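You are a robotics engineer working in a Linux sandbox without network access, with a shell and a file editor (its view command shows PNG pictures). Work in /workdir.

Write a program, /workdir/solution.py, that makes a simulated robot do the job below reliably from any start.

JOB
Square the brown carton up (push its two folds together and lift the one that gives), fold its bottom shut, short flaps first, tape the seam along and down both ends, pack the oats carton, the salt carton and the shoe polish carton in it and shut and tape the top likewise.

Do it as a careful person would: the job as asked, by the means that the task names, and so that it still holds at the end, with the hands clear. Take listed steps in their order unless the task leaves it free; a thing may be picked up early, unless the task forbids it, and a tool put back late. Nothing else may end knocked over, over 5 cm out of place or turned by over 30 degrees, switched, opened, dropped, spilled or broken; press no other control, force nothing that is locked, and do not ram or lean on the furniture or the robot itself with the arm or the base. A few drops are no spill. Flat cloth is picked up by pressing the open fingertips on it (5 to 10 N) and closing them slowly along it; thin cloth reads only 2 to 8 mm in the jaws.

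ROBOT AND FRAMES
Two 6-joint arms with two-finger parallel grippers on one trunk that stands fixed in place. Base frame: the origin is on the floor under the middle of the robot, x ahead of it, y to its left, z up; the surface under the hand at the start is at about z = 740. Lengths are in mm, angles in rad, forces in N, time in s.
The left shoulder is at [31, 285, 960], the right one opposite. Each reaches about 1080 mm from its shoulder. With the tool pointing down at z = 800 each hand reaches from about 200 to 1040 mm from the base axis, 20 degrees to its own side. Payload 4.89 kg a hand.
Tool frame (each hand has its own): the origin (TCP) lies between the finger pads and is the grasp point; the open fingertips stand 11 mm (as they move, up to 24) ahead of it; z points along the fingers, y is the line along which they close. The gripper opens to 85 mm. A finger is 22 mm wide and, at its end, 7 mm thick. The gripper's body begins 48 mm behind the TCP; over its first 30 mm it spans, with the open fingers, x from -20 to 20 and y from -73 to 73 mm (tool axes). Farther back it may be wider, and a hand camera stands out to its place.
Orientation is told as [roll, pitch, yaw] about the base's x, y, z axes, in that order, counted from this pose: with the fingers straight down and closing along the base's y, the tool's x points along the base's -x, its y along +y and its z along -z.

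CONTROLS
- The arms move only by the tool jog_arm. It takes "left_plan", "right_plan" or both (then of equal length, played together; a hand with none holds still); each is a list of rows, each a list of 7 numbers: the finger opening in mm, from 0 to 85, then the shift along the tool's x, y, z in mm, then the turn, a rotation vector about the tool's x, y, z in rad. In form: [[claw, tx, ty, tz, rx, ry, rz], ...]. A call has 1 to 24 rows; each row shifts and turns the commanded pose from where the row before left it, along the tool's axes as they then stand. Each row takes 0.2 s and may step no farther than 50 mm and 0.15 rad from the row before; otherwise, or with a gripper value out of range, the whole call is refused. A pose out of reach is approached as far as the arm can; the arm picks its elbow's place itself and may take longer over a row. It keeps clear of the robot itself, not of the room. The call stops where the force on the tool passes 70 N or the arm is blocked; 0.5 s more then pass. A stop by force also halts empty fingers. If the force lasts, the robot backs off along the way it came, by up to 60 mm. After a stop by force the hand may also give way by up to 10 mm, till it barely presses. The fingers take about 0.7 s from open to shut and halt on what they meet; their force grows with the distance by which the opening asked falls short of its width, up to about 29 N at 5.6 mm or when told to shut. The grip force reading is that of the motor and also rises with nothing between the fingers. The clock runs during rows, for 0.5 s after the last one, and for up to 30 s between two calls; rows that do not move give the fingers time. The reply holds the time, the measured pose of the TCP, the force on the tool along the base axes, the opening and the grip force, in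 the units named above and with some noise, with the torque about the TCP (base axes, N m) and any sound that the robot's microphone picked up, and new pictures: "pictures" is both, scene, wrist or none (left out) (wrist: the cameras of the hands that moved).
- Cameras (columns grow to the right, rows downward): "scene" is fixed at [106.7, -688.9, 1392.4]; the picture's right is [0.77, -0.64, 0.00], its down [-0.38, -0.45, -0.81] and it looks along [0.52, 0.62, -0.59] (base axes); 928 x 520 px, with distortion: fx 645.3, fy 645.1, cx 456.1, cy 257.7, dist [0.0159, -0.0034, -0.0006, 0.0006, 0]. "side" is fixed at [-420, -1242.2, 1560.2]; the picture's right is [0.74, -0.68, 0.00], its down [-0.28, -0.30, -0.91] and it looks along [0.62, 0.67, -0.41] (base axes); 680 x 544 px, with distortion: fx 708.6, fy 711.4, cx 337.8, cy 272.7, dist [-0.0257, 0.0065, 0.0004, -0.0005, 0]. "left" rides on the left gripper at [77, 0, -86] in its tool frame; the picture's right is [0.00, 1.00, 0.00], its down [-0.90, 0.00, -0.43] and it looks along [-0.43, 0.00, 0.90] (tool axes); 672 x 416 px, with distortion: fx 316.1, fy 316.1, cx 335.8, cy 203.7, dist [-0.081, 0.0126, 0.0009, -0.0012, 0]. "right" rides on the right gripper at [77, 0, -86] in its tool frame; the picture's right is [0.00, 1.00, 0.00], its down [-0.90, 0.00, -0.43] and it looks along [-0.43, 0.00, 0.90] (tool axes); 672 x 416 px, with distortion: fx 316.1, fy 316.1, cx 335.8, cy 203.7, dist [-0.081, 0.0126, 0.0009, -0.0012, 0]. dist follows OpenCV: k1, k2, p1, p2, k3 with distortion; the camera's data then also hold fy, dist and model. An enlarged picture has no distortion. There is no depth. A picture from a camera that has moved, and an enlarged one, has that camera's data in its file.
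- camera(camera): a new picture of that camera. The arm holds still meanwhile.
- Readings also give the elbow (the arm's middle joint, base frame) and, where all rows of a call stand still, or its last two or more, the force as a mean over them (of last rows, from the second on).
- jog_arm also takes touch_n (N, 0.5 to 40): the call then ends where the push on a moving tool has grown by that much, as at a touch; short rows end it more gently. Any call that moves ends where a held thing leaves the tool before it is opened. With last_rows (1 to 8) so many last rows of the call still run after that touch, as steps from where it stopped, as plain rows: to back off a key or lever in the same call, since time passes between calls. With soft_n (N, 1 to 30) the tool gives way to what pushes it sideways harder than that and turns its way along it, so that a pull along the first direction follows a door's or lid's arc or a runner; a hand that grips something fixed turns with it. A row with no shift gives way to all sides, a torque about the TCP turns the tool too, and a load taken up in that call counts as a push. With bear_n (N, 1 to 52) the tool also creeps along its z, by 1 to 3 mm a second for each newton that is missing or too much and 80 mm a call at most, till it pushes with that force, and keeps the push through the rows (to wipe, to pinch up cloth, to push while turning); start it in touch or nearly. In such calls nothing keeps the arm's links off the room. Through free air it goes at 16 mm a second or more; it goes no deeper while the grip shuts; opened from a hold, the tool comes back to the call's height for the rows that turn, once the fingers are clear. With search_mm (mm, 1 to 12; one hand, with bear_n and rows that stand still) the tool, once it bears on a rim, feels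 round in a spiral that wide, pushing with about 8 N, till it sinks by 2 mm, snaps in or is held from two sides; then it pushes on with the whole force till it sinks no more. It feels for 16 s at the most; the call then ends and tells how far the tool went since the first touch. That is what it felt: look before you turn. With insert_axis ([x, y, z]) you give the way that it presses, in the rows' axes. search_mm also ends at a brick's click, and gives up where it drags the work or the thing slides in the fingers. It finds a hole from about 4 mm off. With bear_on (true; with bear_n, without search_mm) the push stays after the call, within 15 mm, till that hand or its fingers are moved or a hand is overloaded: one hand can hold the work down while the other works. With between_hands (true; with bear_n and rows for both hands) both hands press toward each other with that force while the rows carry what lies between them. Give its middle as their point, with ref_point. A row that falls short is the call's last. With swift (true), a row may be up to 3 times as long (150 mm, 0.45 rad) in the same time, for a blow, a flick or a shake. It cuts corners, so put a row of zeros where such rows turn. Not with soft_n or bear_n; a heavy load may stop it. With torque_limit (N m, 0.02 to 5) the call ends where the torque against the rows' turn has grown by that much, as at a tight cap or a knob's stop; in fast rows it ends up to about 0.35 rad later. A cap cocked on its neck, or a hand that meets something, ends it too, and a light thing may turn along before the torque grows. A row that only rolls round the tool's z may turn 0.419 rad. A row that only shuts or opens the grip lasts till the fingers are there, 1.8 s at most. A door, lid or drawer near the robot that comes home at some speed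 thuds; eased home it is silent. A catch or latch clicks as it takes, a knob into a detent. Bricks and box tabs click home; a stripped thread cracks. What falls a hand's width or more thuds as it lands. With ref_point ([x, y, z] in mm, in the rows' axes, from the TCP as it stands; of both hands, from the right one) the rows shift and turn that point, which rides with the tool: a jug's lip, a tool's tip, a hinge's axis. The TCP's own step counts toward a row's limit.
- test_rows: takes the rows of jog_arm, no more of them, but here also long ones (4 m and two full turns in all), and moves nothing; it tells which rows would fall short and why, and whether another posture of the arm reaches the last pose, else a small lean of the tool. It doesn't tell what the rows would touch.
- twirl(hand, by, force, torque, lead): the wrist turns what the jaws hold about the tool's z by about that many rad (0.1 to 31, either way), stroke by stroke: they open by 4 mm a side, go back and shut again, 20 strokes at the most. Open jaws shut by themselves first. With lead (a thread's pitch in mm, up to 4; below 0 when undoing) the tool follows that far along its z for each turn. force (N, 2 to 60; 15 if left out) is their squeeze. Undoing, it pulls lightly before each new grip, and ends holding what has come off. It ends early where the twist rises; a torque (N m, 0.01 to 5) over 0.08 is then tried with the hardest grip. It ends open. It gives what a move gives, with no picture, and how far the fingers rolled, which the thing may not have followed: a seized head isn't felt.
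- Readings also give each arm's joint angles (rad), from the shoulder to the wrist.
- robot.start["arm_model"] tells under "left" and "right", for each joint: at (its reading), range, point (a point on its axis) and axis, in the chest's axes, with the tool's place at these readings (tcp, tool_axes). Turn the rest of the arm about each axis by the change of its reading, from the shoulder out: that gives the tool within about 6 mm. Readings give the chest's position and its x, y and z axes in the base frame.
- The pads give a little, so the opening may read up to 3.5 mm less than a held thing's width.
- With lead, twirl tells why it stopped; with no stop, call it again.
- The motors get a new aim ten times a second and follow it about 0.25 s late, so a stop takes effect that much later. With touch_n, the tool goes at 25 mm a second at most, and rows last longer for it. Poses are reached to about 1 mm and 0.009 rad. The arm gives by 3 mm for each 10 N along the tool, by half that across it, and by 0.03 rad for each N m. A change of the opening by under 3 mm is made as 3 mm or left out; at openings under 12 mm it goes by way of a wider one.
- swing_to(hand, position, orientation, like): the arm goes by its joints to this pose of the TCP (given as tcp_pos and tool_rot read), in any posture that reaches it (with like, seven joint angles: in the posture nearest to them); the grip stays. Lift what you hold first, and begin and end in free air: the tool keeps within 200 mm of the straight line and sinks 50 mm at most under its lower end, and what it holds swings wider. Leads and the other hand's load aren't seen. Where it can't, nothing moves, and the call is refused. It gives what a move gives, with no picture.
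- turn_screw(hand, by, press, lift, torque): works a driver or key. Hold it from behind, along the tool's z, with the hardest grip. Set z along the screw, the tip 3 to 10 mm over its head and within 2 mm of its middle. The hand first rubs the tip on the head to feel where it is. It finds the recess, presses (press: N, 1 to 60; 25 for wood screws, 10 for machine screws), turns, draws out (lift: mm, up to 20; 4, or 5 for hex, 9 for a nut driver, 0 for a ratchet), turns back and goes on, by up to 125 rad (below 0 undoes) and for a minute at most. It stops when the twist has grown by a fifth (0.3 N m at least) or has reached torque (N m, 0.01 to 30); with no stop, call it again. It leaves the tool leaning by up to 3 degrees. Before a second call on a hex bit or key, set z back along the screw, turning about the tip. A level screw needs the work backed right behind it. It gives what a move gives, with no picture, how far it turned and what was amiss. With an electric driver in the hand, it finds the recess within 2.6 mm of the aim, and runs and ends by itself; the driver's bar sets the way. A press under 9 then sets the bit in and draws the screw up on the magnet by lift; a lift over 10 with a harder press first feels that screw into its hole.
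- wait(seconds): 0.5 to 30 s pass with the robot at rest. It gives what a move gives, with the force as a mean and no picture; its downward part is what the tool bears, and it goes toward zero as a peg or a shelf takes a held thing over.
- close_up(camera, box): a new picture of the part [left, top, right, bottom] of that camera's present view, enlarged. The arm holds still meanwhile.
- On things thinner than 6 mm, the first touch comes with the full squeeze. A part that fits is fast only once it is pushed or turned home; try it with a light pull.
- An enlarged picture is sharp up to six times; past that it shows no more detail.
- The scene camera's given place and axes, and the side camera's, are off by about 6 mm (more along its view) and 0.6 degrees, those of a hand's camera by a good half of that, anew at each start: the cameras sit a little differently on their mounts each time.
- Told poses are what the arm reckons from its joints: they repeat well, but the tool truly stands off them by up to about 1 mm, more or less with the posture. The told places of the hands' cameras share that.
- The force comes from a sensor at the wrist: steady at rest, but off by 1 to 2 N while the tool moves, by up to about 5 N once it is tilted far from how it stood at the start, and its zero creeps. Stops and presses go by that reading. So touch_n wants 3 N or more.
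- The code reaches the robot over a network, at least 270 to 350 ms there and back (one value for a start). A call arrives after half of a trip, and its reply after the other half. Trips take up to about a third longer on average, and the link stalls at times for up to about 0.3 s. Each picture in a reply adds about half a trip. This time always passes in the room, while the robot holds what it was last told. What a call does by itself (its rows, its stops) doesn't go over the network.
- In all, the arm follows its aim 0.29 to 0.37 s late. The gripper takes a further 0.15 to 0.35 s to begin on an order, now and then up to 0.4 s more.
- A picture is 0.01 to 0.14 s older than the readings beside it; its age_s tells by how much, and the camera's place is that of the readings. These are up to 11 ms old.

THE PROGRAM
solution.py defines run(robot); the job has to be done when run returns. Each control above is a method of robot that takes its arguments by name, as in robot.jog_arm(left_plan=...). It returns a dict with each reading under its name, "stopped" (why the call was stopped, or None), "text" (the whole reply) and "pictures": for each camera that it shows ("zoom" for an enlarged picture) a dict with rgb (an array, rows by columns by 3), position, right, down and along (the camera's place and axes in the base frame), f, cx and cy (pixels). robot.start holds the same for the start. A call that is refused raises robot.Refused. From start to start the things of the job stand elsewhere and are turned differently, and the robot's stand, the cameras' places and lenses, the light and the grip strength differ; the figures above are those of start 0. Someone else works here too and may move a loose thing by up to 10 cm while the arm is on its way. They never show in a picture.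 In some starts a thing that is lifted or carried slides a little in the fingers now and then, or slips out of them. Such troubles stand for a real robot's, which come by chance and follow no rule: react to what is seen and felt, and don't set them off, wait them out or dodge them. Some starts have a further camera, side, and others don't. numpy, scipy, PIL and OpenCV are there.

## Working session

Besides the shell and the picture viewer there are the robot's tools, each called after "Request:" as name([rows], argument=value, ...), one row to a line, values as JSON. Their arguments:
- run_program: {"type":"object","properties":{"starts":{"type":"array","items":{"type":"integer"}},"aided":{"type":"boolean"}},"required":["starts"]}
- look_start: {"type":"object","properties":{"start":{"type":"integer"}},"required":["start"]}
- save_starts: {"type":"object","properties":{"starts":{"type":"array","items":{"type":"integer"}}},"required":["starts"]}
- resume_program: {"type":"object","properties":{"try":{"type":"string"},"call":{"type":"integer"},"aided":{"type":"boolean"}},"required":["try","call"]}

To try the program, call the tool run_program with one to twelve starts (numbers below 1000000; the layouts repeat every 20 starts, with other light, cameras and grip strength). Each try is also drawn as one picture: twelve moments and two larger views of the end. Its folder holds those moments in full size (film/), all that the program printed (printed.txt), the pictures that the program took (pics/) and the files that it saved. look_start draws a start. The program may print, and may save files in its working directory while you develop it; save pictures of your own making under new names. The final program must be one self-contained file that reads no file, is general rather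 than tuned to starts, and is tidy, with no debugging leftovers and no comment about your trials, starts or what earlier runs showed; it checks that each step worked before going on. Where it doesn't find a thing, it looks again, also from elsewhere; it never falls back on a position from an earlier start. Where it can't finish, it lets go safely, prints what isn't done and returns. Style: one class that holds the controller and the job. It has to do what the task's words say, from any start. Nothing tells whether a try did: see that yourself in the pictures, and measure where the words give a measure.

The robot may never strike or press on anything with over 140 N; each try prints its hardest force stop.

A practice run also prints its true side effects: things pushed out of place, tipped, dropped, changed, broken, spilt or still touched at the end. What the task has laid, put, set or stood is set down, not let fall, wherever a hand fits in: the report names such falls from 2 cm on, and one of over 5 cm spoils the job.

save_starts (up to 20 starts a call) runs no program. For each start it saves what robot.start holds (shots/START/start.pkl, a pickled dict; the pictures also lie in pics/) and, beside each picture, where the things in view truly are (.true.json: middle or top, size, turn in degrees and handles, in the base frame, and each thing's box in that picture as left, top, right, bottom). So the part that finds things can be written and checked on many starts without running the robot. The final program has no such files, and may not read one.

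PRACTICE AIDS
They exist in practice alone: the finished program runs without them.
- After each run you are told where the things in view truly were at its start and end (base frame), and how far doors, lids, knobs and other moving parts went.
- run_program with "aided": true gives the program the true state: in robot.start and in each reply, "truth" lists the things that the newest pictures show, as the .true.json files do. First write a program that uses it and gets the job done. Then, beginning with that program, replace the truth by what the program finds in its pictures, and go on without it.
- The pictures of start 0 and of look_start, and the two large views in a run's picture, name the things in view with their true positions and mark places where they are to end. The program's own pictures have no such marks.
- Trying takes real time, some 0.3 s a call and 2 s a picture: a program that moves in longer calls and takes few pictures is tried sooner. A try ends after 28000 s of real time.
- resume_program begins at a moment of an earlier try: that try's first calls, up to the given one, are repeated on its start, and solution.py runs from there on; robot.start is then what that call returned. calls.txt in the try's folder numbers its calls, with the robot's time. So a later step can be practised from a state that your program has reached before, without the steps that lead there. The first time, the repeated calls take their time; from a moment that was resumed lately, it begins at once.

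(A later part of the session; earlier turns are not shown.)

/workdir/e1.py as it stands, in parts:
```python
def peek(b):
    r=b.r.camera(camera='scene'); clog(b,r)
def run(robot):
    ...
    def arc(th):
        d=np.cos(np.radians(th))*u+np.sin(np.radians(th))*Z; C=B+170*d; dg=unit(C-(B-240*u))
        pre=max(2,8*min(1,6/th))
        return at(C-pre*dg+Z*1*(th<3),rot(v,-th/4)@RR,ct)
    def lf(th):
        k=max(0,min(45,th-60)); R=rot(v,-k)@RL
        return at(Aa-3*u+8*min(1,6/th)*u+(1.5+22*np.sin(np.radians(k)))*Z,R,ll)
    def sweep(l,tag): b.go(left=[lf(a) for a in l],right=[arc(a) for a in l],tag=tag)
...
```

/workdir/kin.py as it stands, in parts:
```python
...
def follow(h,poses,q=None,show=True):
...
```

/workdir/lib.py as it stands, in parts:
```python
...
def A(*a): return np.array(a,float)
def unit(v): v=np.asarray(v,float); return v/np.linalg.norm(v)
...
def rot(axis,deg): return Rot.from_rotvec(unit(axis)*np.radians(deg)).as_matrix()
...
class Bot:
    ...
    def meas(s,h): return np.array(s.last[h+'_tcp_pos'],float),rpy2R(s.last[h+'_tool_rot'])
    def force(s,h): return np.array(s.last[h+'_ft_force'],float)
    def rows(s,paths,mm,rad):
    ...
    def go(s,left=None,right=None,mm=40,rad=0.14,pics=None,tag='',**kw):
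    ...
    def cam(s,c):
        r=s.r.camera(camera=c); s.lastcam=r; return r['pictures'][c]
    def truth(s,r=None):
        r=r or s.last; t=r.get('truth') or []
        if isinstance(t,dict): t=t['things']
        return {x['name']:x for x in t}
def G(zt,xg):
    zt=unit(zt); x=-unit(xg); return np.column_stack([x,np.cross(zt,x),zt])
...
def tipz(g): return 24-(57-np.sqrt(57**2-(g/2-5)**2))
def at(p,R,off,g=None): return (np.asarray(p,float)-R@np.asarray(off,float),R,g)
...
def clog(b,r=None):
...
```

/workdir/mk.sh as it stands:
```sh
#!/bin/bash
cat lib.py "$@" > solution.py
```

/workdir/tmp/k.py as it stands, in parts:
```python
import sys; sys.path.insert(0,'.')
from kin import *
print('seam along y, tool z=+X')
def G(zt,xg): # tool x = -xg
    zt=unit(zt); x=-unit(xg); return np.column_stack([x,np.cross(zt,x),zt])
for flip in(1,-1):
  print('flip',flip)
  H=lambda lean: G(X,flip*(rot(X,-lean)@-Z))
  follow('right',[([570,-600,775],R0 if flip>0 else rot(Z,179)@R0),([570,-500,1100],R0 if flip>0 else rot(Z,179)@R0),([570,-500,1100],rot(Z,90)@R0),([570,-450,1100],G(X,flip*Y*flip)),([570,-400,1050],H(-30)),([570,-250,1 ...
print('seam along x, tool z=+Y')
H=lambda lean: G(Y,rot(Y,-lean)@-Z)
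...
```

Request:
run_program(starts=[12], aided=true)

```text
start 12: the program ran to its end; ended at 61 s after 28 calls; force stops 0; side effects: order carton back is still touched; order carton left is still touched; order salt is still touched; picture: runs/008_start12/film.png
truly, at the start (base frame, mm): brown carton middle [595.0, -130.0, 742.0], turned -90.0 degrees; oats carton middle [731.0, 108.0, 760.0], turned -9.0 degrees; brown carton inside top [550.0, -130.0, 828.0], turned -90.0 degrees; salt carton middle [596.0, 176.0, 758.0], turned 69.0 degrees; shoe polish carton middle [440.0, 84.0, 755.0], turned -153.0 degrees; brown carton right top flap middle [685.0, -335.0, 745.0], turned to -0.0 degrees (shut 90.0, open 0.0); brown carton back top flap middle [689.0, -300.0, 752.0], turned to 0.0 degrees (shut 90.0, open 0.0); brown carton right wall middle [595.0, -335.0, 745.0], turned to 2.0 degrees (shut 90.0, open 0.0); brown carton back wall middle [595.0, -300.0, 752.0], turned to 178.0 degrees (shut 90.0, open 0.0); red tape gun middle [619.0, -571.0, 769.0], turned 10.0 degrees; brown carton right bottom flap middle [505.0, -335.0, 745.0], turned to -0.0 degrees (shut 90.0, open 0.0); brown carton back bottom flap middle [501.0, -300.0, 752.0], turned to 0.0 degrees (shut 90.0, open 0.0); eight tile middle [590.0, 410.0, 777.0], turned -90.0 degrees; seven tile middle [660.0, 410.0, 777.0], turned -90.0 degrees; brown carton front top flap middle [689.0, -130.0, 742.0], turned to 0.0 degrees (shut 90.0, open 0.0); three tile middle [590.0, 460.0, 777.0], turned -90.0 degrees
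truly, at the end (base frame, mm): brown carton middle [594.0, -164.0, 755.0], turned -90.0 degrees; oats carton middle [731.0, 108.0, 760.0], turned -9.0 degrees; brown carton inside top [550.0, -173.0, 841.0], turned -90.0 degrees; salt carton middle [597.0, 181.0, 758.0], turned 69.0 degrees; shoe polish carton middle [440.0, 84.0, 755.0], turned -153.0 degrees; brown carton left wall middle [595.0, 7.0, 838.0], turned to 133.0 degrees (shut 90.0, open 0.0); brown carton back wall middle [594.0, -63.0, 895.0], turned to 47.0 degrees (shut 90.0, open 0.0); brown carton left top flap middle [684.0, 7.0, 838.0], turned to 0.0 degrees (shut 90.0, open 0.0); brown carton right wall middle [594.0, -234.0, 813.0], turned to 133.0 degrees (shut 90.0, open 0.0); brown carton left bottom flap middle [505.0, 8.0, 838.0], turned to 0.0 degrees (shut 90.0, open 0.0); brown carton back top flap middle [688.0, -63.0, 895.0], turned to 0.0 degrees (shut 90.0, open 0.0); brown carton back bottom flap middle [501.0, -63.0, 895.0], turned to 0.0 degrees (shut 90.0, open 0.0); brown carton right top flap middle [684.0, -234.0, 813.0], turned to 0.0 degrees (shut 90.0, open 0.0); brown carton right bottom flap middle [504.0, -234.0, 813.0], turned to 0.0 degrees (shut 90.0, open 0.0); brown carton front top flap middle [688.0, -164.0, 755.0], turned to 0.1 degrees (shut 90.0, open 0.0); brown carton front bottom flap middle [500.0, -163.0, 755.0], turned to 0.0 degrees (shut 90.0, open 0.0)
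truly, parts that move: brown carton right top flap turns from 90 (shut) to 0 (open) degrees: -0 at the start, -0 to -0 on the way, 0 at the end; brown carton back top flap turns from 90 (shut) to 0 (open) degrees: 0 at the start, 0 to 0 on the way, 0 at the end; brown carton right wall turns from 90 (shut) to 0 (open) degrees: 2 at the start, 2 to 135 on the way, 133 at the end; brown carton back wall turns from 90 (shut) to 0 (open) degrees: 178 at the start, 45 to 178 on the way, 47 at the end; brown carton right bottom flap turns from 90 (shut) to 0 (open) degrees: -0 at the start, -0 to -0 on the way, 0 at the end; brown carton back bottom flap turns from 90 (shut) to 0 (open) degrees: 0 at the start, 0 to 0 on the way, 0 at the end; brown carton front top flap turns from 90 (shut) to 0 (open) degrees: 0 at the start, 0 to 0.1 on the way, 0.1 at the end; brown carton left wall turns from 90 (shut) to 0 (open) degrees: 2 at the start, 2 to 135.1 on the way, 133 at the end
60 | l [595.5   7.  759.1] err [ 0.5  3.8 -0.6] 0.6d F [ 0.  10.4 -0.2] gap 60.5 | r [ 595.2 -338.7  905.2] err [ 0.5 -1.8  3.5] 0.3d F [ 0.2 -7.6  9.6] gap 60.9
   C [595.0, -125.0, 742.0] y-90.0 t0 bb=0.0 bt=0.0 bw=119.2 fb=0.0 ft=0.0 lb=0.0 lt=0.0 lw=60.8 rb=-0.0 rt=-0.0 rw=60.8 
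[17.4] 90 | l [594.9  12.1 763.1] err [-0.1  1.   0.3] 0.3d F [ 0.4  0.1 -2. ] gap 60.5 | r [ 595.  -250.1  924.9] err [ 0.3  0.4 -0.2] 0.3d F [-0.3 -0.9  2.1] gap 60.5
   C [595.0, -127.0, 748.0] y-90.0 t3 bb=0.0 bt=0.0 bw=84.6 fb=0.0 ft=0.0 lb=0.0 lt=0.0 lw=95.4 rb=-0.0 rt=-0.0 rw=95.4 
[20.8] back | r [ 594.7 -361.6  884.5] err [0.  0.  0.1] 0.2d F [-0.1 -0.7  1.9] gap 60.5
   C [595.0, -126.0, 747.0] y-90.0 t2 bb=0.0 bt=0.0 bw=124.9 fb=0.0 ft=0.0 lb=0.0 lt=0.0 lw=55.1 rb=-0.0 rt=-0.0 rw=55.1 
   C [595.0, -126.0, 747.0] y-90.0 t2 bb=0.0 bt=0.0 bw=124.9 fb=0.0 ft=0.0 lb=0.0 lt=0.0 lw=55.1 rb=-0.0 rt=-0.0 rw=55.1 
[30.4]  | r [ 594.4 -250.2  925.1] err [-0.3  0.3  0. ] 0.2d F [-0.1 -1.6  1.6] gap 60.5
[32.3] 110 | l [595.7  14.4 770.8] err [0.7 1.2 8.6] 3.5d F [-1.6 -5.3 19.1] gap 60.5 | r [ 594.4 -191.7  915. ] err [-0.3 -0.3 -0.2] 0.5d F [-0.4 -4.3  2.3] gap 60.5
   C [594.0, -143.0, 762.0] y-90.0 t5 bb=0.0 bt=0.0 bw=56.5 fb=0.0 ft=0.0 lb=0.0 lt=0.0 lw=123.5 rb=-0.0 rt=-0.0 rw=123.5 
[35.5] back | r [ 594.7 -308.8  914.7] err [0.  0.8 0.3] 0.1d F [-0.3  0.7  1.9] gap 60.5
   C [596.0, -127.0, 751.0] y-90.0 t5 bb=0.0 bt=0.0 bw=102.7 fb=0.0 ft=0.0 lb=0.0 lt=0.0 lw=77.3 rb=-0.0 rt=-0.0 rw=77.3 
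   C [596.0, -127.0, 751.0] y-90.0 t5 bb=0.0 bt=0.0 bw=102.7 fb=0.0 ft=0.0 lb=0.0 lt=0.0 lw=77.3 rb=-0.0 rt=-0.0 rw=77.3 
[45.3]  | r [ 594.4 -192.1  914.8] err [-0.3 -0.7 -0.4] 0.4d F [-0.4 -4.7  2.1] gap 60.5
[46.9] 125 | l [597.2  21.  773. ] err [ 2.2  7.7 10.8] 2.4d F [ 0.6 16.6 24.2] gap 60.5 | r [ 596.2 -161.3  904.5] err [  1.5 -10.1   9.5] 1.9d F [ -1.6 -36.8  30.7] gap 60.9
   C [597.0, -141.0, 761.0] y-90.0 t9 bb=0.0 bt=0.0 bw=45.0 fb=0.0 ft=0.1 lb=0.0 lt=0.0 lw=135.1 rb=-0.0 rt=-0.0 rw=135.0 
[50.9] back | r [ 594.7 -263.5  933.1] err [0.  2.1 8.8] 0.1d F [-1.8  2.2 22.3] gap 62.3
   C [594.0, -153.0, 742.0] y-90.0 t0 bb=0.0 bt=0.0 bw=85.1 fb=0.0 ft=0.1 lb=0.0 lt=0.0 lw=94.9 rb=-0.0 rt=-0.0 rw=94.9 
   C [594.0, -153.0, 742.0] y-90.0 t0 bb=0.0 bt=0.0 bw=85.1 fb=0.0 ft=0.1 lb=0.0 lt=0.0 lw=94.9 rb=-0.0 rt=-0.0 rw=94.9 
[60.6]  | r [ 595.  -170.3  906.7] err [0. 0. 0.] 0.0d F [-1.2 -0.3  3.2] gap 59.5 STOP stopped in row 8 (right hand): the held thing left the tool; the comma
```

```bash
cd /workdir; cp e1.py e_sq.py
python3 - <<'E'
s=open('/workdir/e1.py').read()
i=s.index("    prev=60")
s=s[:i]+'''    import sys
    top={0:95,1:112,2:124}[int(round(robot.start['pictures']['scene']['position'][0]*10))%3] if 0 else 122
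    for top in (90,122):
        sweep(range(65,top+1,5),f'{top}'); peek(b)
        l=[arc(a) for a in range(top,14,-5)]
        for k in range(2):
            b.go(right=l if k==0 else l[-1],tag='back')
        peek(b); b.last=robot.wait(seconds=20); peek(b)
        if top==90: sweep(range(20,61,5),'again'); peek(b)
'''
s=s.replace("k=max(0,min(45,th-60)); R=rot(v,-k)@RL","k=max(0,min(50,th-55)); R=rot(v,-k)@RL")
open('/workdir/e1.py','w').write(s)
E
./mk.sh e1.py
```

```text
(no output)
```

Request:
run_program(starts=[12], aided=true)

```text
start 12: the program ran to its end; ended at 82 s after 23 calls; force stops 0; side effects: order salt is still touched; picture: runs/009_start12/film.png
truly, at the start (base frame, mm): brown carton middle [595.0, -130.0, 742.0], turned -90.0 degrees; oats carton middle [731.0, 108.0, 760.0], turned -9.0 degrees; brown carton inside top [550.0, -130.0, 828.0], turned -90.0 degrees; salt carton middle [596.0, 176.0, 758.0], turned 69.0 degrees; shoe polish carton middle [440.0, 84.0, 755.0], turned -153.0 degrees; brown carton right top flap middle [685.0, -335.0, 745.0], turned to -0.0 degrees (shut 90.0, open 0.0); brown carton back top flap middle [689.0, -300.0, 752.0], turned to 0.0 degrees (shut 90.0, open 0.0); brown carton right wall middle [595.0, -335.0, 745.0], turned to 2.0 degrees (shut 90.0, open 0.0); brown carton back wall middle [595.0, -300.0, 752.0], turned to 178.0 degrees (shut 90.0, open 0.0); red tape gun middle [619.0, -571.0, 769.0], turned 10.0 degrees; brown carton right bottom flap middle [505.0, -335.0, 745.0], turned to -0.0 degrees (shut 90.0, open 0.0); brown carton back bottom flap middle [501.0, -300.0, 752.0], turned to 0.0 degrees (shut 90.0, open 0.0); eight tile middle [590.0,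 410.0, 777.0], turned -90.0 degrees; seven tile middle [660.0, 410.0, 777.0], turned -90.0 degrees; brown carton front top flap middle [689.0, -130.0, 742.0], turned to 0.0 degrees (shut 90.0, open 0.0); three tile middle [590.0, 460.0, 777.0], turned -90.0 degrees
truly, at the end (base frame, mm): brown carton middle [594.0, -136.0, 742.0], turned -90.0 degrees; oats carton middle [731.0, 108.0, 760.0], turned -9.0 degrees; brown carton inside top [549.0, -136.0, 828.0], turned -90.0 degrees; salt carton middle [597.0, 182.0, 758.0], turned 69.0 degrees; shoe polish carton middle [440.0, 84.0, 755.0], turned -153.0 degrees; brown carton left wall middle [594.0, -34.0, 827.0], turned to 76.3 degrees (shut 90.0, open 0.0); brown carton left top flap middle [684.0, -34.0, 827.0], turned to 0.0 degrees (shut 90.0, open 0.0); brown carton left bottom flap middle [504.0, -34.0, 827.0], turned to 0.0 degrees (shut 90.0, open 0.0); brown carton right wall middle [594.0, -278.0, 826.0], turned to 76.3 degrees (shut 90.0, open 0.0); red tape gun middle [619.0, -571.0, 769.0], turned 10.0 degrees; brown carton right top flap middle [683.0, -278.0, 826.0], turned to -0.0 degrees (shut 90.0, open 0.0); brown carton right bottom flap middle [504.0, -277.0, 826.0], turned to -0.0 degrees (shut 90.0, open 0.0); brown carton front top flap middle [688.0, -136.0, 742.0], turned to 0.4 degrees (shut 90.0, open 0.0); brown carton front bottom flap middle [500.0, -136.0, 742.0], turned to 0.0 degrees (shut 90.0, open 0.0); brown carton back wall middle [594.0, -176.0, 911.0], turned to 103.7 degrees (shut 90.0, open 0.0); brown carton back top flap middle [688.0, -176.0, 911.0], turned to 0.0 degrees (shut 90.0, open 0.0)
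truly, parts that move: brown carton right top flap turns from 90 (shut) to 0 (open) degrees: -0 at the start, -0 to -0 on the way, -0 at the end; brown carton back top flap turns from 90 (shut) to 0 (open) degrees: 0 at the start, 0 to 0 on the way, 0 at the end; brown carton right wall turns from 90 (shut) to 0 (open) degrees: 2 at the start, 2 to 135 on the way, 76.3 at the end; brown carton back wall turns from 90 (shut) to 0 (open) degrees: 178 at the start, 45 to 178 on the way, 103.7 at the end; brown carton right bottom flap turns from 90 (shut) to 0 (open) degrees: -0 at the start, -0 to -0 on the way, -0 at the end; brown carton back bottom flap turns from 90 (shut) to 0 (open) degrees: 0 at the start, 0 to 0 on the way, 0 at the end; brown carton front top flap turns from 90 (shut) to 0 (open) degrees: 0 at the start, 0 to 0.4 on the way, 0.4 at the end; brown carton left wall turns from 90 (shut) to 0 (open) degrees: 2 at the start, 2 to 135 on the way, 76.3 at the end
P stopped in row 11 (right hand): the force on the tool changed by as mu
[8.7] push | l [595.6   4.8 760. ] err [0.6 8.8 0.3] 1.2d F [ 0.6 21.7  2.3] gap 60.5 | r [ 595.5 -425.9  761.1] err [ 0.8 -7.4  0.9] 0.9d F [  0.8 -22.6   0.2] gap 60.5
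[11.5] 20 | l [595.3   5.5 759.9] err [0.3 3.9 0.2] 0.6d F [-0.4  9.8  0.6] gap 60.5 | r [ 595.2 -415.9  812.3] err [ 0.5 -2.9  0.9] 0.6d F [  0.5 -10.2   1.3] gap 60.5
   C [595.0, -125.0, 742.0] y-90.0 t0 bb=0.0 bt=0.0 bw=160.4 fb=0.0 ft=0.0 lb=0.0 lt=0.0 lw=19.6 rb=-0.0 rw=19.6 
[14.7] 60 | l [595.1   8.2 759.9] err [ 0.1  3.5 -0.7] 0.7d F [ 0.7  8.6 -1.1] gap 60.5 | r [ 595.5 -338.3  905.3] err [ 0.8 -1.4  3.6] 0.5d F [-0.2 -7.4  9.4] gap 60.9
   C [595.0, -125.0, 743.0] y-90.0 t1 bb=0.0 bt=0.0 bw=118.7 fb=0.0 ft=0.0 lb=0.0 lt=0.0 lw=61.3 rb=-0.0 rt=-0.0 rw=61.3 
[17.6] 90 | l [595.1  13.  763.1] err [0.1 1.1 0.4] 0.5d F [ 0.4 -0.5 -1.9] gap 60.5 | r [ 594.7 -249.6  924.8] err [ 0.   0.9 -0.3] 0.1d F [-0.2 -0.8  1.9] gap 60.5
   C [595.0, -126.0, 749.0] y-90.0 t3 bb=0.0 bt=0.0 bw=84.4 fb=0.0 ft=0.0 lb=0.0 lt=0.0 lw=95.6 rb=-0.0 rt=-0.0 rw=95.6 
[22.3] back | r [ 595.5 -418.1  797.8] err [ 0.8 -1.2  0.7] 0.2d F [-0.3 -4.4  2.5] gap 60.5
[23.6] back | r [ 595.5 -418.1  797.7] err [ 0.8 -1.2  0.6] 0.3d F [-0.2 -4.1  2.6] gap 60.5
   C [595.0, -125.0, 747.0] y-90.0 t3 bb=0.0 bt=0.0 bw=159.8 fb=0.0 ft=0.2 lb=0.0 lt=0.0 lw=20.2 rb=-0.0 
   C [595.0, -125.0, 747.0] y-90.0 t3 bb=0.0 bt=0.0 bw=159.8 fb=0.0 ft=0.2 lb=0.0 lt=0.0 lw=20.2 rb=-0.0 
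[49.0] again | l [595.3   5.5 761. ] err [0.3 0.8 0.4] 0.4d F [ 0.3  1.5 -0.8] gap 60.5 | r [ 594.6 -336.6  901.9] err [-0.1  0.3  0.2] 0.3d F [ 0.3 -2.5  2.9] gap 60.5
   C [595.0, -129.0, 743.0] y-90.0 t0 bb=0.0 bt=0.0 bw=116.0 fb=0.0 ft=0.2 lb=0.0 lt=0.0 lw=64.0 rb=-0.0 rt=-0.0 rw=64.0 
[53.0] 122 | l [596.9  18.7 776.6] err [ 1.9  5.1 15. ] 5.8d F [ 0.4  1.9 33.9] gap 60.5 | r [ 594.2 -166.3  903.7] err [-0.5 -2.3  0.9] 0.8d F [ -0.7 -12.9   7.3] gap 60.5
   C [594.0, -138.0, 765.0] y-91.0 t11 bb=0.0 bt=0.0 bw=45.0 fb=0.0 ft=0.4 lb=0.0 lt=0.0 lw=135.0 rb=-0.0 rt=-0.0 rw=135.0 
[58.9] back | r [ 594.1 -414.8  803.5] err [-0.6  0.8  0.6] 0.2d F [0.2 0.7 1. ] gap 60.5
[60.1] back | r [ 594.  -414.8  803.4] err [-0.7  0.8  0.5] 0.1d F [0.3 0.6 1. ] gap 60.5
   C [594.0, -136.0, 742.0] y-90.0 t0 bt=0.0 bw=103.7 fb=0.0 ft=0.4 lb=0.0 lt=0.0 lw=76.3 rb=-0.0 rt=-0.0 rw=76.3 
   C [594.0, -136.0, 742.0] y-90.0 t0 bt=0.0 bw=103.7 fb=0.0 ft=0.4 lb=0.0 lt=0.0 lw=76.3 rb=-0.0 rt=-0.0 rw=76.3
```

```bash
cd /workdir
cat >> lib.py <<'E'
def cpose(b,r=None):
    """centre of wall box, u (to right wall), w (to bottom), n (front->back)"""
    T=b.truth(r); g=lambda n:T.get('brown carton'+n); ws=[];us=[]
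    for s in('front','back','left','right'):
        for e,sg in(('bottom',1),('top',-1)):
            f=g(f' {s} {e} flap')
            if f and g(f' {s} wall' if s!='front' else ''): ws.append(sg*(A(*f['pivot'])-g(f' {s} wall' if s!='front' else '')['centre']))
    w=unit(np.sum(ws,0))
    if g(' left wall') and g(' right wall'):
        l,r_=A(*g(' left wall')['centre']),A(*g(' right wall')['centre']); c=(l+r_)/2; u=unit(r_-l)
    else:
        f,k=A(*g('')['centre']),A(*g(' back wall')['centre']); c=(f+k)/2; u=unit(np.cross(unit(k-f),w))*-1
    return c,u,w
def peek(b,cam='scene'):
    r=b.r.camera(camera=cam); clog(b,r); return r
def squeeze_pose(c,u,al,side,d,beta=35,g=85):
    r=rot(u,al)@Z; o=u*side; bt=np.radians(beta)
    z=-(np.cos(bt)*r+np.sin(bt)*o); x=np.cos(bt)*o-np.sin(bt)*r
    R=np.column_stack([x,np.cross(z,x),z]); return at(c+o*d,R,A(-11,0,tipz(g)),g)
E
cat > tmp/k.py <<'E'
import sys; sys.path.insert(0,'.')
from kin import *
for c in(A(600,-130,825),A(480,-200,825),A(760,-30,825)):
  for h,s in(('left',-1),('right',1)):
    follow(h,[(squeeze_pose(c,-Y,a,s,124)[0]+(a>0)*50*Z,squeeze_pose(c,-Y,a,s,124)[1]) for a in(0,55,-35)])
print(rot(-Y,55)@Z)
E
python3 tmp/k.py; tail -4 runs/009_start12/calls.txt
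```

```text
l [600.   9. 827.] q [ 14.  35. 106. 150.  56. -73.] step 0.07  elbow [ 292.  355. 1310.] w1 [ 535.  295. 1008.] w2 [ 504.  172. 1008.] w3 [600.  90. 943.]
l [599.   9. 876.] q [ 19.  42. 122. 223.  71. -79.] step 0.10  elbow [ 324.  321. 1278.] w1 [431. 284. 903.] w2 [389. 164. 903.] w3 [503.  90. 943.]
l [601.   9. 826.] q [ 12.  44.  83.  99.  49. -77.] step 0.10  elbow [ 345.  354. 1268.] w1 [ 653.  290. 1035.] w2 [ 628.  166. 1035.] w3 [668.  90. 922.]
r [ 600. -269.  827.] q [ -13.   25.  116.  132.   56. -106.] step 0.08  elbow [ 235. -453. 1346.] w1 [ 475. -509. 1041.] w2 [ 503. -385. 1041.] w3 [ 600. -350.  943.]
r [ 599. -269.  876.] q [ -19.   34.  140.  218.   40. -107.] step 0.14  elbow [ 289. -491. 1311.] w1 [ 326. -504.  921.] w2 [ 368. -384.  921.] w3 [ 503. -350.  943.]
r [ 601. -269.  826.] q [ -11.   37.   91.   88.   62. -100.] step 0.14  elbow [ 315. -461. 1298.] w1 [ 616. -518. 1054.] w2 [ 640. -393. 1054.] w3 [ 668. -350.  922.]
l [480. -61. 827.] q [ 25.  31. 117. 164.  59. -60.] step 0.06  elbow [ 253.  323. 1326.] w1 [446. 233. 997.] w2 [393. 118. 997.] w3 [480.  20. 943.]
l [479. -61. 876.] q [ 35.  40. 127. 229.  85. -71.] step 0.09  elbow [ 281.  257. 1284.] w1 [350. 209. 902.] w2 [277. 105. 902.] w3 [383.  20. 943.]
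l [481. -61. 826.] q [ 20.  36.  99. 116.  45. -66.] step 0.09  elbow [ 294.  325. 1302.] w1 [ 551.  229. 1023.] w2 [ 506.  110. 1023.] w3 [548.  20. 922.]
r [ 480. -339.  827.] q [ -26.   11.  134.  128.   59. -121.] step 0.09  elbow [ 138. -451. 1377.] w1 [ 338. -549. 1055.] w2 [ 394. -435. 1055.] w3 [ 480. -420.  943.]
r [ 479. -339.  876.] q [ -43.   19.  163.  193.   29. -145.] step 0.13  elbow [ 165. -509. 1362.] w1 [ 158. -503.  970.] w2 [ 245. -410.  970.] w3 [ 383. -420.  943.]
r [ 481. -339.  826.] q [ -21.   25.  112.   93.   68. -108.] step 0.14  elbow [ 232. -477. 1345.] w1 [ 483. -571. 1058.] w2 [ 527. -452. 1058.] w3 [ 548. -420.  922.]
l [760. 109. 827.] q [  3.  45.  83. 130.  55. -86.] step 0.08  elbow [ 358.  397. 1262.] w1 [ 667.  380. 1021.] w2 [ 660.  253. 1021.] w3 [760. 190. 943.]
l [759. 109. 876.] q [  4.  46. 106. 209.  58. -87.] step 0.11  elbow [ 367.  391. 1253.] w1 [550. 378. 906.] w2 [541. 251. 906.] w3 [663. 190. 943.]
l [761. 109. 826.] q [  3.  60.  49.  76.  53. -87.] step 0.11  elbow [ 427.  396. 1173.] w1 [ 797.  378. 1044.] w2 [ 791.  251. 1044.] w3 [828. 190. 922.]
r [ 760. -169.  827.] q [ -2.  43.  86. 127.  55. -92.] step 0.07  elbow [ 349. -422. 1271.] w1 [ 656. -432. 1027.] w2 [ 660. -305. 1027.] w3 [ 760. -250.  943.]
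r [ 759. -169.  876.] q [ -2.  45. 109. 208.  53. -92.] step 0.11  elbow [ 360. -425. 1261.] w1 [ 532. -432.  909.] w2 [ 537. -305.  909.] w3 [ 663. -250.  943.]
r [ 761. -169.  826.] q [ -2.  58.  52.  74.  56. -92.] step 0.11  elbow [ 422. -423. 1182.] w1 [ 790. -432. 1047.] w2 [ 794. -305. 1047.] w3 [ 828. -250.  922.]
[-0.8  0.   0.6]
20 60.1 s jog_arm
21 60.5 s camera
22 81.5 s wait
23 81.8 s camera
```

```bash
cd /workdir; cat >> lib.py <<'E'
def turn(b,c,u,h0,h1,a0=50,sq=119,end=None):
    """turn the carton by 90 deg about u. h0,h1: half heights below the centre before and after"""
    both=lambda c,al,d: dict(left=squeeze_pose(c,u,al,-1,d),right=squeeze_pose(c,u,al,1,d))
    def path(l,**k): 
        ps=[both(*x) for x in l]; return b.go(left=[p['left'] for p in ps],right=[p['right'] for p in ps],**k)
    path([(c+150*Z,a0,165),(c,a0,150)],tag='beside')
    path([(c,a0,135)],mm=8); path([(c,a0,sq)],mm=3,tag='squeeze'); peek(b)
    l=[]
    for f in range(0,91,6):
        z=740+h0*np.cos(np.radians(f))+h1*np.sin(np.radians(f))+8
        l.append((A(c[0],c[1],z),a0-f,sq))
    path(l,tag='turned'); peek(b)
    c=A(c[0],c[1],740+h1); path([(c,a0-90,sq)],mm=3,tag='down'); path([(c,a0-90,135)],mm=3); path([(c,a0-90,165),(c+100*Z,0,200)],tag='off')
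E
cat > e1.py <<'E'
def run(robot):
    b=Bot(robot)
    b.go(left=(b.cmd['left'][0]+[0,40,200],None),right=(b.cmd['right'][0]+[0,0,200],None))
    r=peek(b); c,u,w=cpose(b,r); print(c,u*100,w*100); u[2]=0
    turn(b,c,unit(u),88,137); r=peek(b); print(cpose(b,r)); b.cam('side')
E
./mk.sh e1.py
```

```text
(no output)
```

Request:
resume_program(try="009_start12", call=22, aided=true)

```text
start 12: the program ran to its end; ended at 104 s after 13 calls; force stops 0; side effects: none; picture: runs/010_start12/film.png
truly, at the start (base frame, mm): brown carton middle [595.0, -130.0, 742.0], turned -90.0 degrees; oats carton middle [731.0, 108.0, 760.0], turned -9.0 degrees; brown carton inside top [550.0, -130.0, 828.0], turned -90.0 degrees; salt carton middle [596.0, 176.0, 758.0], turned 69.0 degrees; shoe polish carton middle [440.0, 84.0, 755.0], turned -153.0 degrees; brown carton right top flap middle [685.0, -335.0, 745.0], turned to -0.0 degrees (shut 90.0, open 0.0); brown carton back top flap middle [689.0, -300.0, 752.0], turned to 0.0 degrees (shut 90.0, open 0.0); brown carton right wall middle [595.0, -335.0, 745.0], turned to 2.0 degrees (shut 90.0, open 0.0); brown carton back wall middle [595.0, -300.0, 752.0], turned to 178.0 degrees (shut 90.0, open 0.0); red tape gun middle [619.0, -571.0, 769.0], turned 10.0 degrees; brown carton right bottom flap middle [505.0, -335.0, 745.0], turned to -0.0 degrees (shut 90.0, open 0.0); brown carton back bottom flap middle [501.0, -300.0, 752.0], turned to 0.0 degrees (shut 90.0, open 0.0); eight tile middle [590.0, 410.0, 777.0], turned -90.0 degrees; seven tile middle [660.0, 410.0, 777.0], turned -90.0 degrees; brown carton front top flap middle [689.0, -130.0, 742.0], turned to 0.0 degrees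 (shut 90.0, open 0.0); three tile middle [590.0, 460.0, 777.0], turned -90.0 degrees
truly, at the end (base frame, mm): brown carton middle [515.0, -143.0, 742.0], turned -91.0 degrees; oats carton middle [731.0, 108.0, 760.0], turned -9.0 degrees; salt carton middle [597.0, 182.0, 758.0], turned 69.0 degrees; shoe polish carton middle [440.0, 84.0, 755.0], turned -153.0 degrees; brown carton right top flap middle [602.0, -286.0, 826.0], turned to 0.3 degrees (shut 90.0, open 0.0); brown carton left top flap middle [607.0, -44.0, 826.0], turned to 1.5 degrees (shut 90.0, open 0.0); brown carton right wall middle [512.0, -285.0, 826.0], turned to 76.3 degrees (shut 90.0, open 0.0); brown carton left wall middle [517.0, -41.0, 827.0], turned to 76.3 degrees (shut 90.0, open 0.0); brown carton back top flap middle [608.0, -185.0, 911.0], turned to 0.2 degrees (shut 90.0, open 0.0); brown carton back wall middle [514.0, -183.0, 911.0], turned to 103.7 degrees (shut 90.0, open 0.0); brown carton left bottom flap middle [427.0, -39.0, 827.0], turned to 0.0 degrees (shut 90.0, open 0.0); brown carton right bottom flap middle [422.0, -283.0, 826.0], turned to -0.0 degrees (shut 90.0, open 0.0); brown carton back bottom flap middle [421.0, -181.0, 910.0], turned to 0.3 degrees (shut 90.0, open 0.0); red tape gun middle [619.0, -571.0, 769.0], turned 10.0 degrees; brown carton front top flap middle [609.0, -145.0, 743.0], turned to 1.2 degrees (shut 90.0, open 0.0); brown carton front bottom flap middle [421.0, -141.0, 743.0], turned to 1.1 degrees (shut 90.0, open 0.0)
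truly, parts that move: brown carton right top flap turns from 90 (shut) to 0 (open) degrees: -0 at the start, -0 to 0.3 on the way, 0.3 at the end; brown carton back top flap turns from 90 (shut) to 0 (open) degrees: 0 at the start, 0 to 0.2 on the way, 0.2 at the end; brown carton right wall turns from 90 (shut) to 0 (open) degrees: 2 at the start, 2 to 135 on the way, 76.3 at the end; brown carton back wall turns from 90 (shut) to 0 (open) degrees: 178 at the start, 45 to 178 on the way, 103.7 at the end; brown carton right bottom flap turns from 90 (shut) to 0 (open) degrees: -0 at the start, -0 to -0 on the way, -0 at the end; brown carton back bottom flap turns from 90 (shut) to 0 (open) degrees: 0 at the start, 0 to 0.3 on the way, 0.3 at the end; brown carton front top flap turns from 90 (shut) to 0 (open) degrees: 0 at the start, 0 to 6.5 on the way, 1.2 at the end; brown carton left wall turns from 90 (shut) to 0 (open) degrees: 2 at the start, 2 to 135 on the way, 76.3 at the end
[83.7]  | l [596.7  75.5 956.3] err [  0.3  17.1 -18.9] 6.1d F [ 0.9 -1.7 -0.6] gap 60.5 | r [ 594.5 -414.5 1002.9] err [ 0.5  0.4 -0.6] 0.1d F [-0.1 -0.3  0.2] gap 60.5
   C [594.0, -136.0, 742.0] y-90.0 t0 bb=0.0 bt=0.0 bw=103.7 ft=0.4 lb=0.0 lt=0.0 lw=76.3 rb=-0.0 rt=-0.0 rw=76.3 
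[ 594.  -156.   826.5] [   0.  -100.    -0.4] [-100.     0.3    0. ]
[87.7] beside | l [591.7  10.4 814.4] err [ -0.9   1.7 -13.3] 6.2d F [-0.9 -1.1 -1.7] gap 85.0 | r [ 593.6 -321.   827. ] err [ 1.  -0.3 -0.7] 0.4d F [ 2.5 -0.4 -3.9] gap 85.0
[89.0]  | l [591.6  -4.2 816.9] err [ -1.    2.1 -10.8] 6.2d F [-1.5  0.3 -1.3] gap 85.0 | r [ 593.3 -306.2  827.3] err [ 0.7 -0.5 -0.4] 0.3d F [ 1.6 -1.2 -4.4] gap 85.0
[91.3] squeeze | l [591.8 -16.9 818.1] err [-0.8  5.4 -9.6] 5.6d F [-1.2 11.5 -2.6] gap 86.1 | r [ 593.3 -293.7  826.6] err [ 0.7 -4.  -1.1] 1.3d F [  1.4 -12.8  -4.4] gap 85.8
   C [596.0, -159.0, 744.0] y-90.0 t1 bb=0.0 bt=0.0 bw=85.5 fb=0.0 ft=0.4 lb=0.0 lt=0.0 lw=94.5 rb=-0.0 rt=-0.0 rw=94.5 
[96.0] turned | l [595.2 -13.2 877.9] err [ 0.   9.1 -8.5] 6.0d F [3.5 0.1 2.4] gap 86.4 | r [ 595.4 -290.6  886.3] err [ 0.2 -0.9 -0.1] 0.3d F [ 0.2 -3.7 -0.2] gap 86.1
   C [516.0, -150.0, 823.0] y-91.0 t41 bb=0.0 bt=0.0 bw=91.0 fb=0.0 ft=6.5 lb=0.0 lt=1.7 lw=89.0 rb=-0.0 rt=0.2 rw=89.0 
[98.1] down | l [595.5 -14.1 869.9] err [ 0.3  8.2 -8.5] 6.1d F [3.  1.1 3.5] gap 85.8 | r [ 595.3 -289.9  878.2] err [ 0.1 -0.2 -0.2] 0.4d F [ 0.  -4.4  0.8] gap 86.4
[100.3]  | l [595.    1.5 867.5] err [ -0.2   7.8 -10.9] 6.2d F [ 3.4 -2.5  1.1] gap 85.0 | r [ 595.5 -305.6  877.4] err [ 0.3  0.1 -1. ] 0.2d F [ 0.3 -0.5 -2.1] gap 85.0
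[102.6] off | l [594.4  76.7 959.8] err [  0.4  18.  -19. ] 6.1d F [ 1.1 -1.7 -0.3] gap 85.0 | r [ 594.2 -370.1  978.4] err [ 0.2  0.6 -0.4] 0.3d F [ 1.1 -0.9 -2.8] gap 85.0
   C [515.0, -143.0, 742.0] y-91.0 t0 bb=0.3 bt=0.2 bw=103.7 ft=1.2 lb=0.0 lt=1.5 lw=76.3 rb=-0.0 rt=0.3 rw=76.3 
(array([ 514.5, -163. ,  826.5]), array([-0., -1., -0.]), array([-1.,  0.,  0.]))
```

```bash
cd /workdir
python3 - <<'E'
s=open('/workdir/lib.py').read()
s=s.replace("    def force(s,h)","    def sync(s):\n        for h in s.cmd: s.cmd[h]=s.meas(h)\n    def force(s,h)")
open('/workdir/lib.py','w').write(s)
s=open('/workdir/e1.py').read()
s=s.replace("    r=peek(b); c,u,w","    b.sync(); r=peek(b); c,u,w")
open('/workdir/e1.py','w').write(s)
E
./mk.sh e1.py
```

```text
(no output)
```

Request:
resume_program(try="009_start12", call=22, aided=true)

```text
start 12: the program ran to its end; ended at 104 s after 13 calls; force stops 0; side effects: none; picture: runs/011_start12/film.png
truly, at the start (base frame, mm): brown carton middle [595.0, -130.0, 742.0], turned -90.0 degrees; oats carton middle [731.0, 108.0, 760.0], turned -9.0 degrees; brown carton inside top [550.0, -130.0, 828.0], turned -90.0 degrees; salt carton middle [596.0, 176.0, 758.0], turned 69.0 degrees; shoe polish carton middle [440.0, 84.0, 755.0], turned -153.0 degrees; brown carton right top flap middle [685.0, -335.0, 745.0], turned to -0.0 degrees (shut 90.0, open 0.0); brown carton back top flap middle [689.0, -300.0, 752.0], turned to 0.0 degrees (shut 90.0, open 0.0); brown carton right wall middle [595.0, -335.0, 745.0], turned to 2.0 degrees (shut 90.0, open 0.0); brown carton back wall middle [595.0, -300.0, 752.0], turned to 178.0 degrees (shut 90.0, open 0.0); red tape gun middle [619.0,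 -571.0, 769.0], turned 10.0 degrees; brown carton right bottom flap middle [505.0, -335.0, 745.0], turned to -0.0 degrees (shut 90.0, open 0.0); brown carton back bottom flap middle [501.0, -300.0, 752.0], turned to 0.0 degrees (shut 90.0, open 0.0); eight tile middle [590.0, 410.0, 777.0], turned -90.0 degrees; seven tile middle [660.0, 410.0, 777.0], turned -90.0 degrees; brown carton front top flap middle [689.0, -130.0, 742.0], turned to 0.0 degrees (shut 90.0, open 0.0); three tile middle [590.0, 460.0, 777.0], turned -90.0 degrees
truly, at the end (base frame, mm): brown carton middle [510.0, -156.0, 876.0], turned -90.0 degrees; oats carton middle [731.0, 108.0, 760.0], turned -9.0 degrees; salt carton middle [597.0, 182.0, 758.0], turned 69.0 degrees; shoe polish carton middle [440.0, 84.0, 755.0], turned -153.0 degrees; brown carton right bottom flap middle [597.0, -278.0, 966.0], turned to -0.0 degrees (shut 90.0, open 0.0); brown carton left bottom flap middle [596.0, -34.0, 966.0], turned to 0.0 degrees (shut 90.0, open 0.0); brown carton right wall middle [598.0, -278.0, 876.0], turned to 89.2 degrees (shut 90.0, open 0.0); brown carton left wall middle [596.0, -34.0, 876.0], turned to 89.2 degrees (shut 90.0, open 0.0); brown carton right top flap middle [597.0, -278.0, 787.0], turned to -0.0 degrees (shut 90.0, open 0.0); brown carton left top flap middle [596.0, -34.0, 787.0], turned to 0.0 degrees (shut 90.0, open 0.0); brown carton front bottom flap middle [510.0, -156.0, 970.0], turned to 0.0 degrees (shut 90.0, open 0.0); brown carton back bottom flap middle [683.0, -157.0, 970.0], turned to 0.0 degrees (shut 90.0, open 0.0); brown carton back wall middle [683.0, -157.0, 876.0], turned to 90.8 degrees (shut 90.0, open 0.0); red tape gun middle [619.0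, -571.0, 769.0], turned 10.0 degrees; brown carton front top flap middle [510.0, -156.0, 783.0], turned to 0.6 degrees (shut 90.0, open 0.0); brown carton back top flap middle [683.0, -157.0, 783.0], turned to 0.0 degrees (shut 90.0, open 0.0)
truly, parts that move: brown carton right top flap turns from 90 (shut) to 0 (open) degrees: -0 at the start, -0 to -0 on the way, -0 at the end; brown carton back top flap turns from 90 (shut) to 0 (open) degrees: 0 at the start, 0 to 0 on the way, 0 at the end; brown carton right wall turns from 90 (shut) to 0 (open) degrees: 2 at the start, 2 to 89.8 on the way, 89.2 at the end; brown carton back wall turns from 90 (shut) to 0 (open) degrees: 178 at the start, 90.2 to 178 on the way, 90.8 at the end; brown carton right bottom flap turns from 90 (shut) to 0 (open) degrees: -0 at the start, -0 to -0 on the way, -0 at the end; brown carton back bottom flap turns from 90 (shut) to 0 (open) degrees: 0 at the start, 0 to 0 on the way, 0 at the end; brown carton front top flap turns from 90 (shut) to 0 (open) degrees: 0 at the start, 0 to 0.7 on the way, 0.6 at the end; brown carton left wall turns from 90 (shut) to 0 (open) degrees: 76.3 at the start, 76.3 to 89.8 on the way, 89.2 at the end
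[83.7]  | l [596.7  75.5 956.3] err [  0.3  17.1 -18.9] 6.1d F [ 0.9 -1.7 -0.6] gap 60.5 | r [ 594.5 -414.5 1002.9] err [ 0.5  0.4 -0.6] 0.1d F [-0.1 -0.3  0.2] gap 60.5
   C [594.0, -136.0, 742.0] y-90.0 t0 bb=0.0 bt=0.0 bw=103.7 fb=0.0 ft=0.4 lb=0.0 lt=0.0 lw=76.3 rb=-0.0 rt=-0.0 rw=76.3 
[ 594.  -156.   826.5] [   0.  -100.    -0.4] [-100.     0.3    0. ]
[87.6] beside | l [593.    8.2 828.2] err [ 0.4 -0.5  0.5] 0.2d F [-1.3 -1.  -1.6] gap 85.0 | r [ 593.2 -321.2  827.5] err [ 0.6 -0.5 -0.2] 0.4d F [ 2.5 -0.2 -3.7] gap 85.0
[89.0]  | l [592.6  -6.3 827.9] err [-0.  -0.   0.2] 0.2d F [-1.6 -0.7 -1.6] gap 85.0 | r [ 592.8 -306.7  827.4] err [ 0.2 -1.  -0.3] 0.3d F [ 1.6 -0.6 -4.2] gap 85.0
[91.3] squeeze | l [592.8 -18.4 827.5] err [ 0.2  3.9 -0.2] 0.4d F [-1.4 11.7 -0.8] gap 85.8 | r [ 593.3 -294.6  827.3] err [ 0.7 -4.9 -0.4] 0.4d F [  1.8 -12.7  -4.2] gap 85.8
   C [595.0, -156.0, 742.0] y-90.0 t0 bb=0.0 bt=0.0 bw=90.2 fb=0.0 ft=0.4 lb=0.0 lt=0.0 lw=89.8 rb=-0.0 rt=-0.0 rw=89.8 
[96.0] turned | l [596.5 -18.  887. ] err [1.3 4.3 0.6] 0.5d F [ 2.6 11.6  0.8] gap 85.8 | r [ 595.7 -294.5  885.9] err [ 0.5 -4.8 -0.5] 0.8d F [  1.2 -14.8  -1.9] gap 85.8
   C [510.0, -155.0, 884.0] y-90.0 t90 bb=0.0 bt=0.0 bw=90.6 fb=0.0 ft=0.4 lb=0.0 lt=0.0 lw=89.4 rb=-0.0 rt=-0.0 rw=89.4 
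[98.1] down | l [596.1 -17.5 879.2] err [0.9 4.8 0.8] 0.4d F [ 2.7 12.3  2.6] gap 85.8 | r [ 595.9 -294.   879.2] err [ 0.7 -4.3  0.8] 0.6d F [  1.3 -13.    0.6] gap 85.8
[100.3]  | l [595.5  -6.5 878.6] err [ 0.3 -0.2  0.2] 0.2d F [ 3.2 -2.2  0.8] gap 85.0 | r [ 595.5 -305.6  877.8] err [ 0.3  0.1 -0.6] 0.5d F [ 0.4 -0.5 -2.1] gap 85.0
[102.7] off | l [594.7  58.7 979.2] err [ 0.7 -0.   0.4] 0.2d F [ 1.1 -0.9 -0.6] gap 85.0 | r [ 593.6 -371.1  978.9] err [-0.4 -0.4  0.1] 0.4d F [ 1.2 -0.7 -3.1] gap 85.0
   C [510.0, -156.0, 876.0] y-90.0 t90 bb=0.0 bw=90.8 fb=0.0 ft=0.6 lb=0.0 lt=0.0 lw=89.2 rb=-0.0 rt=-0.0 rw=89.2 
(array([ 597., -156.,  876.]), array([ 0., -1.,  0.]), array([0., 0., 1.]))
```

```bash
cd /workdir
tail -3 runs/011_start12/calls.txt
cat >> lib.py <<'E'
def carry(b,c,u,c2,u2,sq=119):
    def path(l,**k): return b.go(left=[squeeze_pose(c,u,0,-1,d) for c,u,d in l],right=[squeeze_pose(c,u,0,1,d) for c,u,d in l],**k)
    path([(c+120*Z,u,175),(c,u,150)]); path([(c,u,135)],mm=8); path([(c,u,sq)],mm=3,tag='squeeze')
    a=np.degrees(np.arctan2(np.cross(u,u2)[2],u@u2))
    path([(c+(c2-c)*f+6*Z,rot(Z,a*f)@u,sq) for f in np.linspace(0,1,11)]+[(c2,u2,sq)],tag='carried')
    path([(c2,u2,135)],mm=3); path([(c2,u2,165),(c2+170*Z,u2,185)])
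def short_pose(c,u,side,a,r=62):
    o=u*side; R=G(-Z,-o); h=c+o*122+46*Z; d=np.cos(np.radians(a))*Z-np.sin(np.radians(a))*o; n=np.sin(np.radians(a))*Z+np.cos(np.radians(a))*o
    if a<=90: return at(h+r*d+2*n,R,A(-11,0,24),0)
    return at(h+(r-15)*d+2*n,R,A(11,0,24),0)
def long_pose(c,u,side,a,r=60,tilt=30):
    o=np.cross(Z,u)*side; R=rot(np.cross(Z,o),tilt)@G(-Z,-o); h=c+o*86.5+50.5*Z
    d=np.cos(np.radians(a))*Z-np.sin(np.radians(a))*o; n=np.sin(np.radians(a))*Z+np.cos(np.radians(a))*o
    k=min((A(-11,0,24),A(11,0,24)),key=lambda p:(R@p)@n)
    mid=h+r*d; off=(R@(k-A(0,0,24)))@n
    return at(mid+(2-off)*n,R,A(0,0,24),0)
E
cat > e1.py <<'E'
def run(robot):
    b=Bot(robot); c=A(597,-156,876); u=-Y; c2=A(580,-170,876); u2=rot(Z,-45)@X
    carry(b,c,u,c2,u2); r=peek(b); c,u,w=cpose(b,r); print(c,u*100)
    def path(f,l,**k): return b.go(left=[f(-1,a) for a in l],right=[f(1,a) for a in l],**k)
    S=lambda s,a:short_pose(c,u,s,a)
    up=lambda p,h:(p[0]+h*Z,p[1],p[2])
    b.go(left=[up(S(-1,-20),60),S(-1,-20)],right=[up(S(1,-20),60),S(1,-20)])
    path(S,range(-10,131,10),tag='short'); peek(b)
    b.go(left=up(S(-1,130),160),right=up(S(1,130),160),mm=20); peek(b)
    L=lambda s,a:long_pose(c,u,-s,a)
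    b.go(left=[up(L(-1,-25),80),L(-1,-25)],right=[up(L(1,-25),80),L(1,-25)],tag='at long')
    path(L,range(-10,91,10),tag='long'); peek(b)
    path(L,[92,94],tag='long'); peek(b)
    path(L,range(80,9,-10)); peek(b)
    b.go(left=up(L(-1,0),100),right=up(L(1,0),100),mm=20); peek(b); b.cam('side')
E
./mk.sh e1.py
```

```text
33 102.7 s jog_arm
34 103.1 s camera
35 103.6 s camera
```

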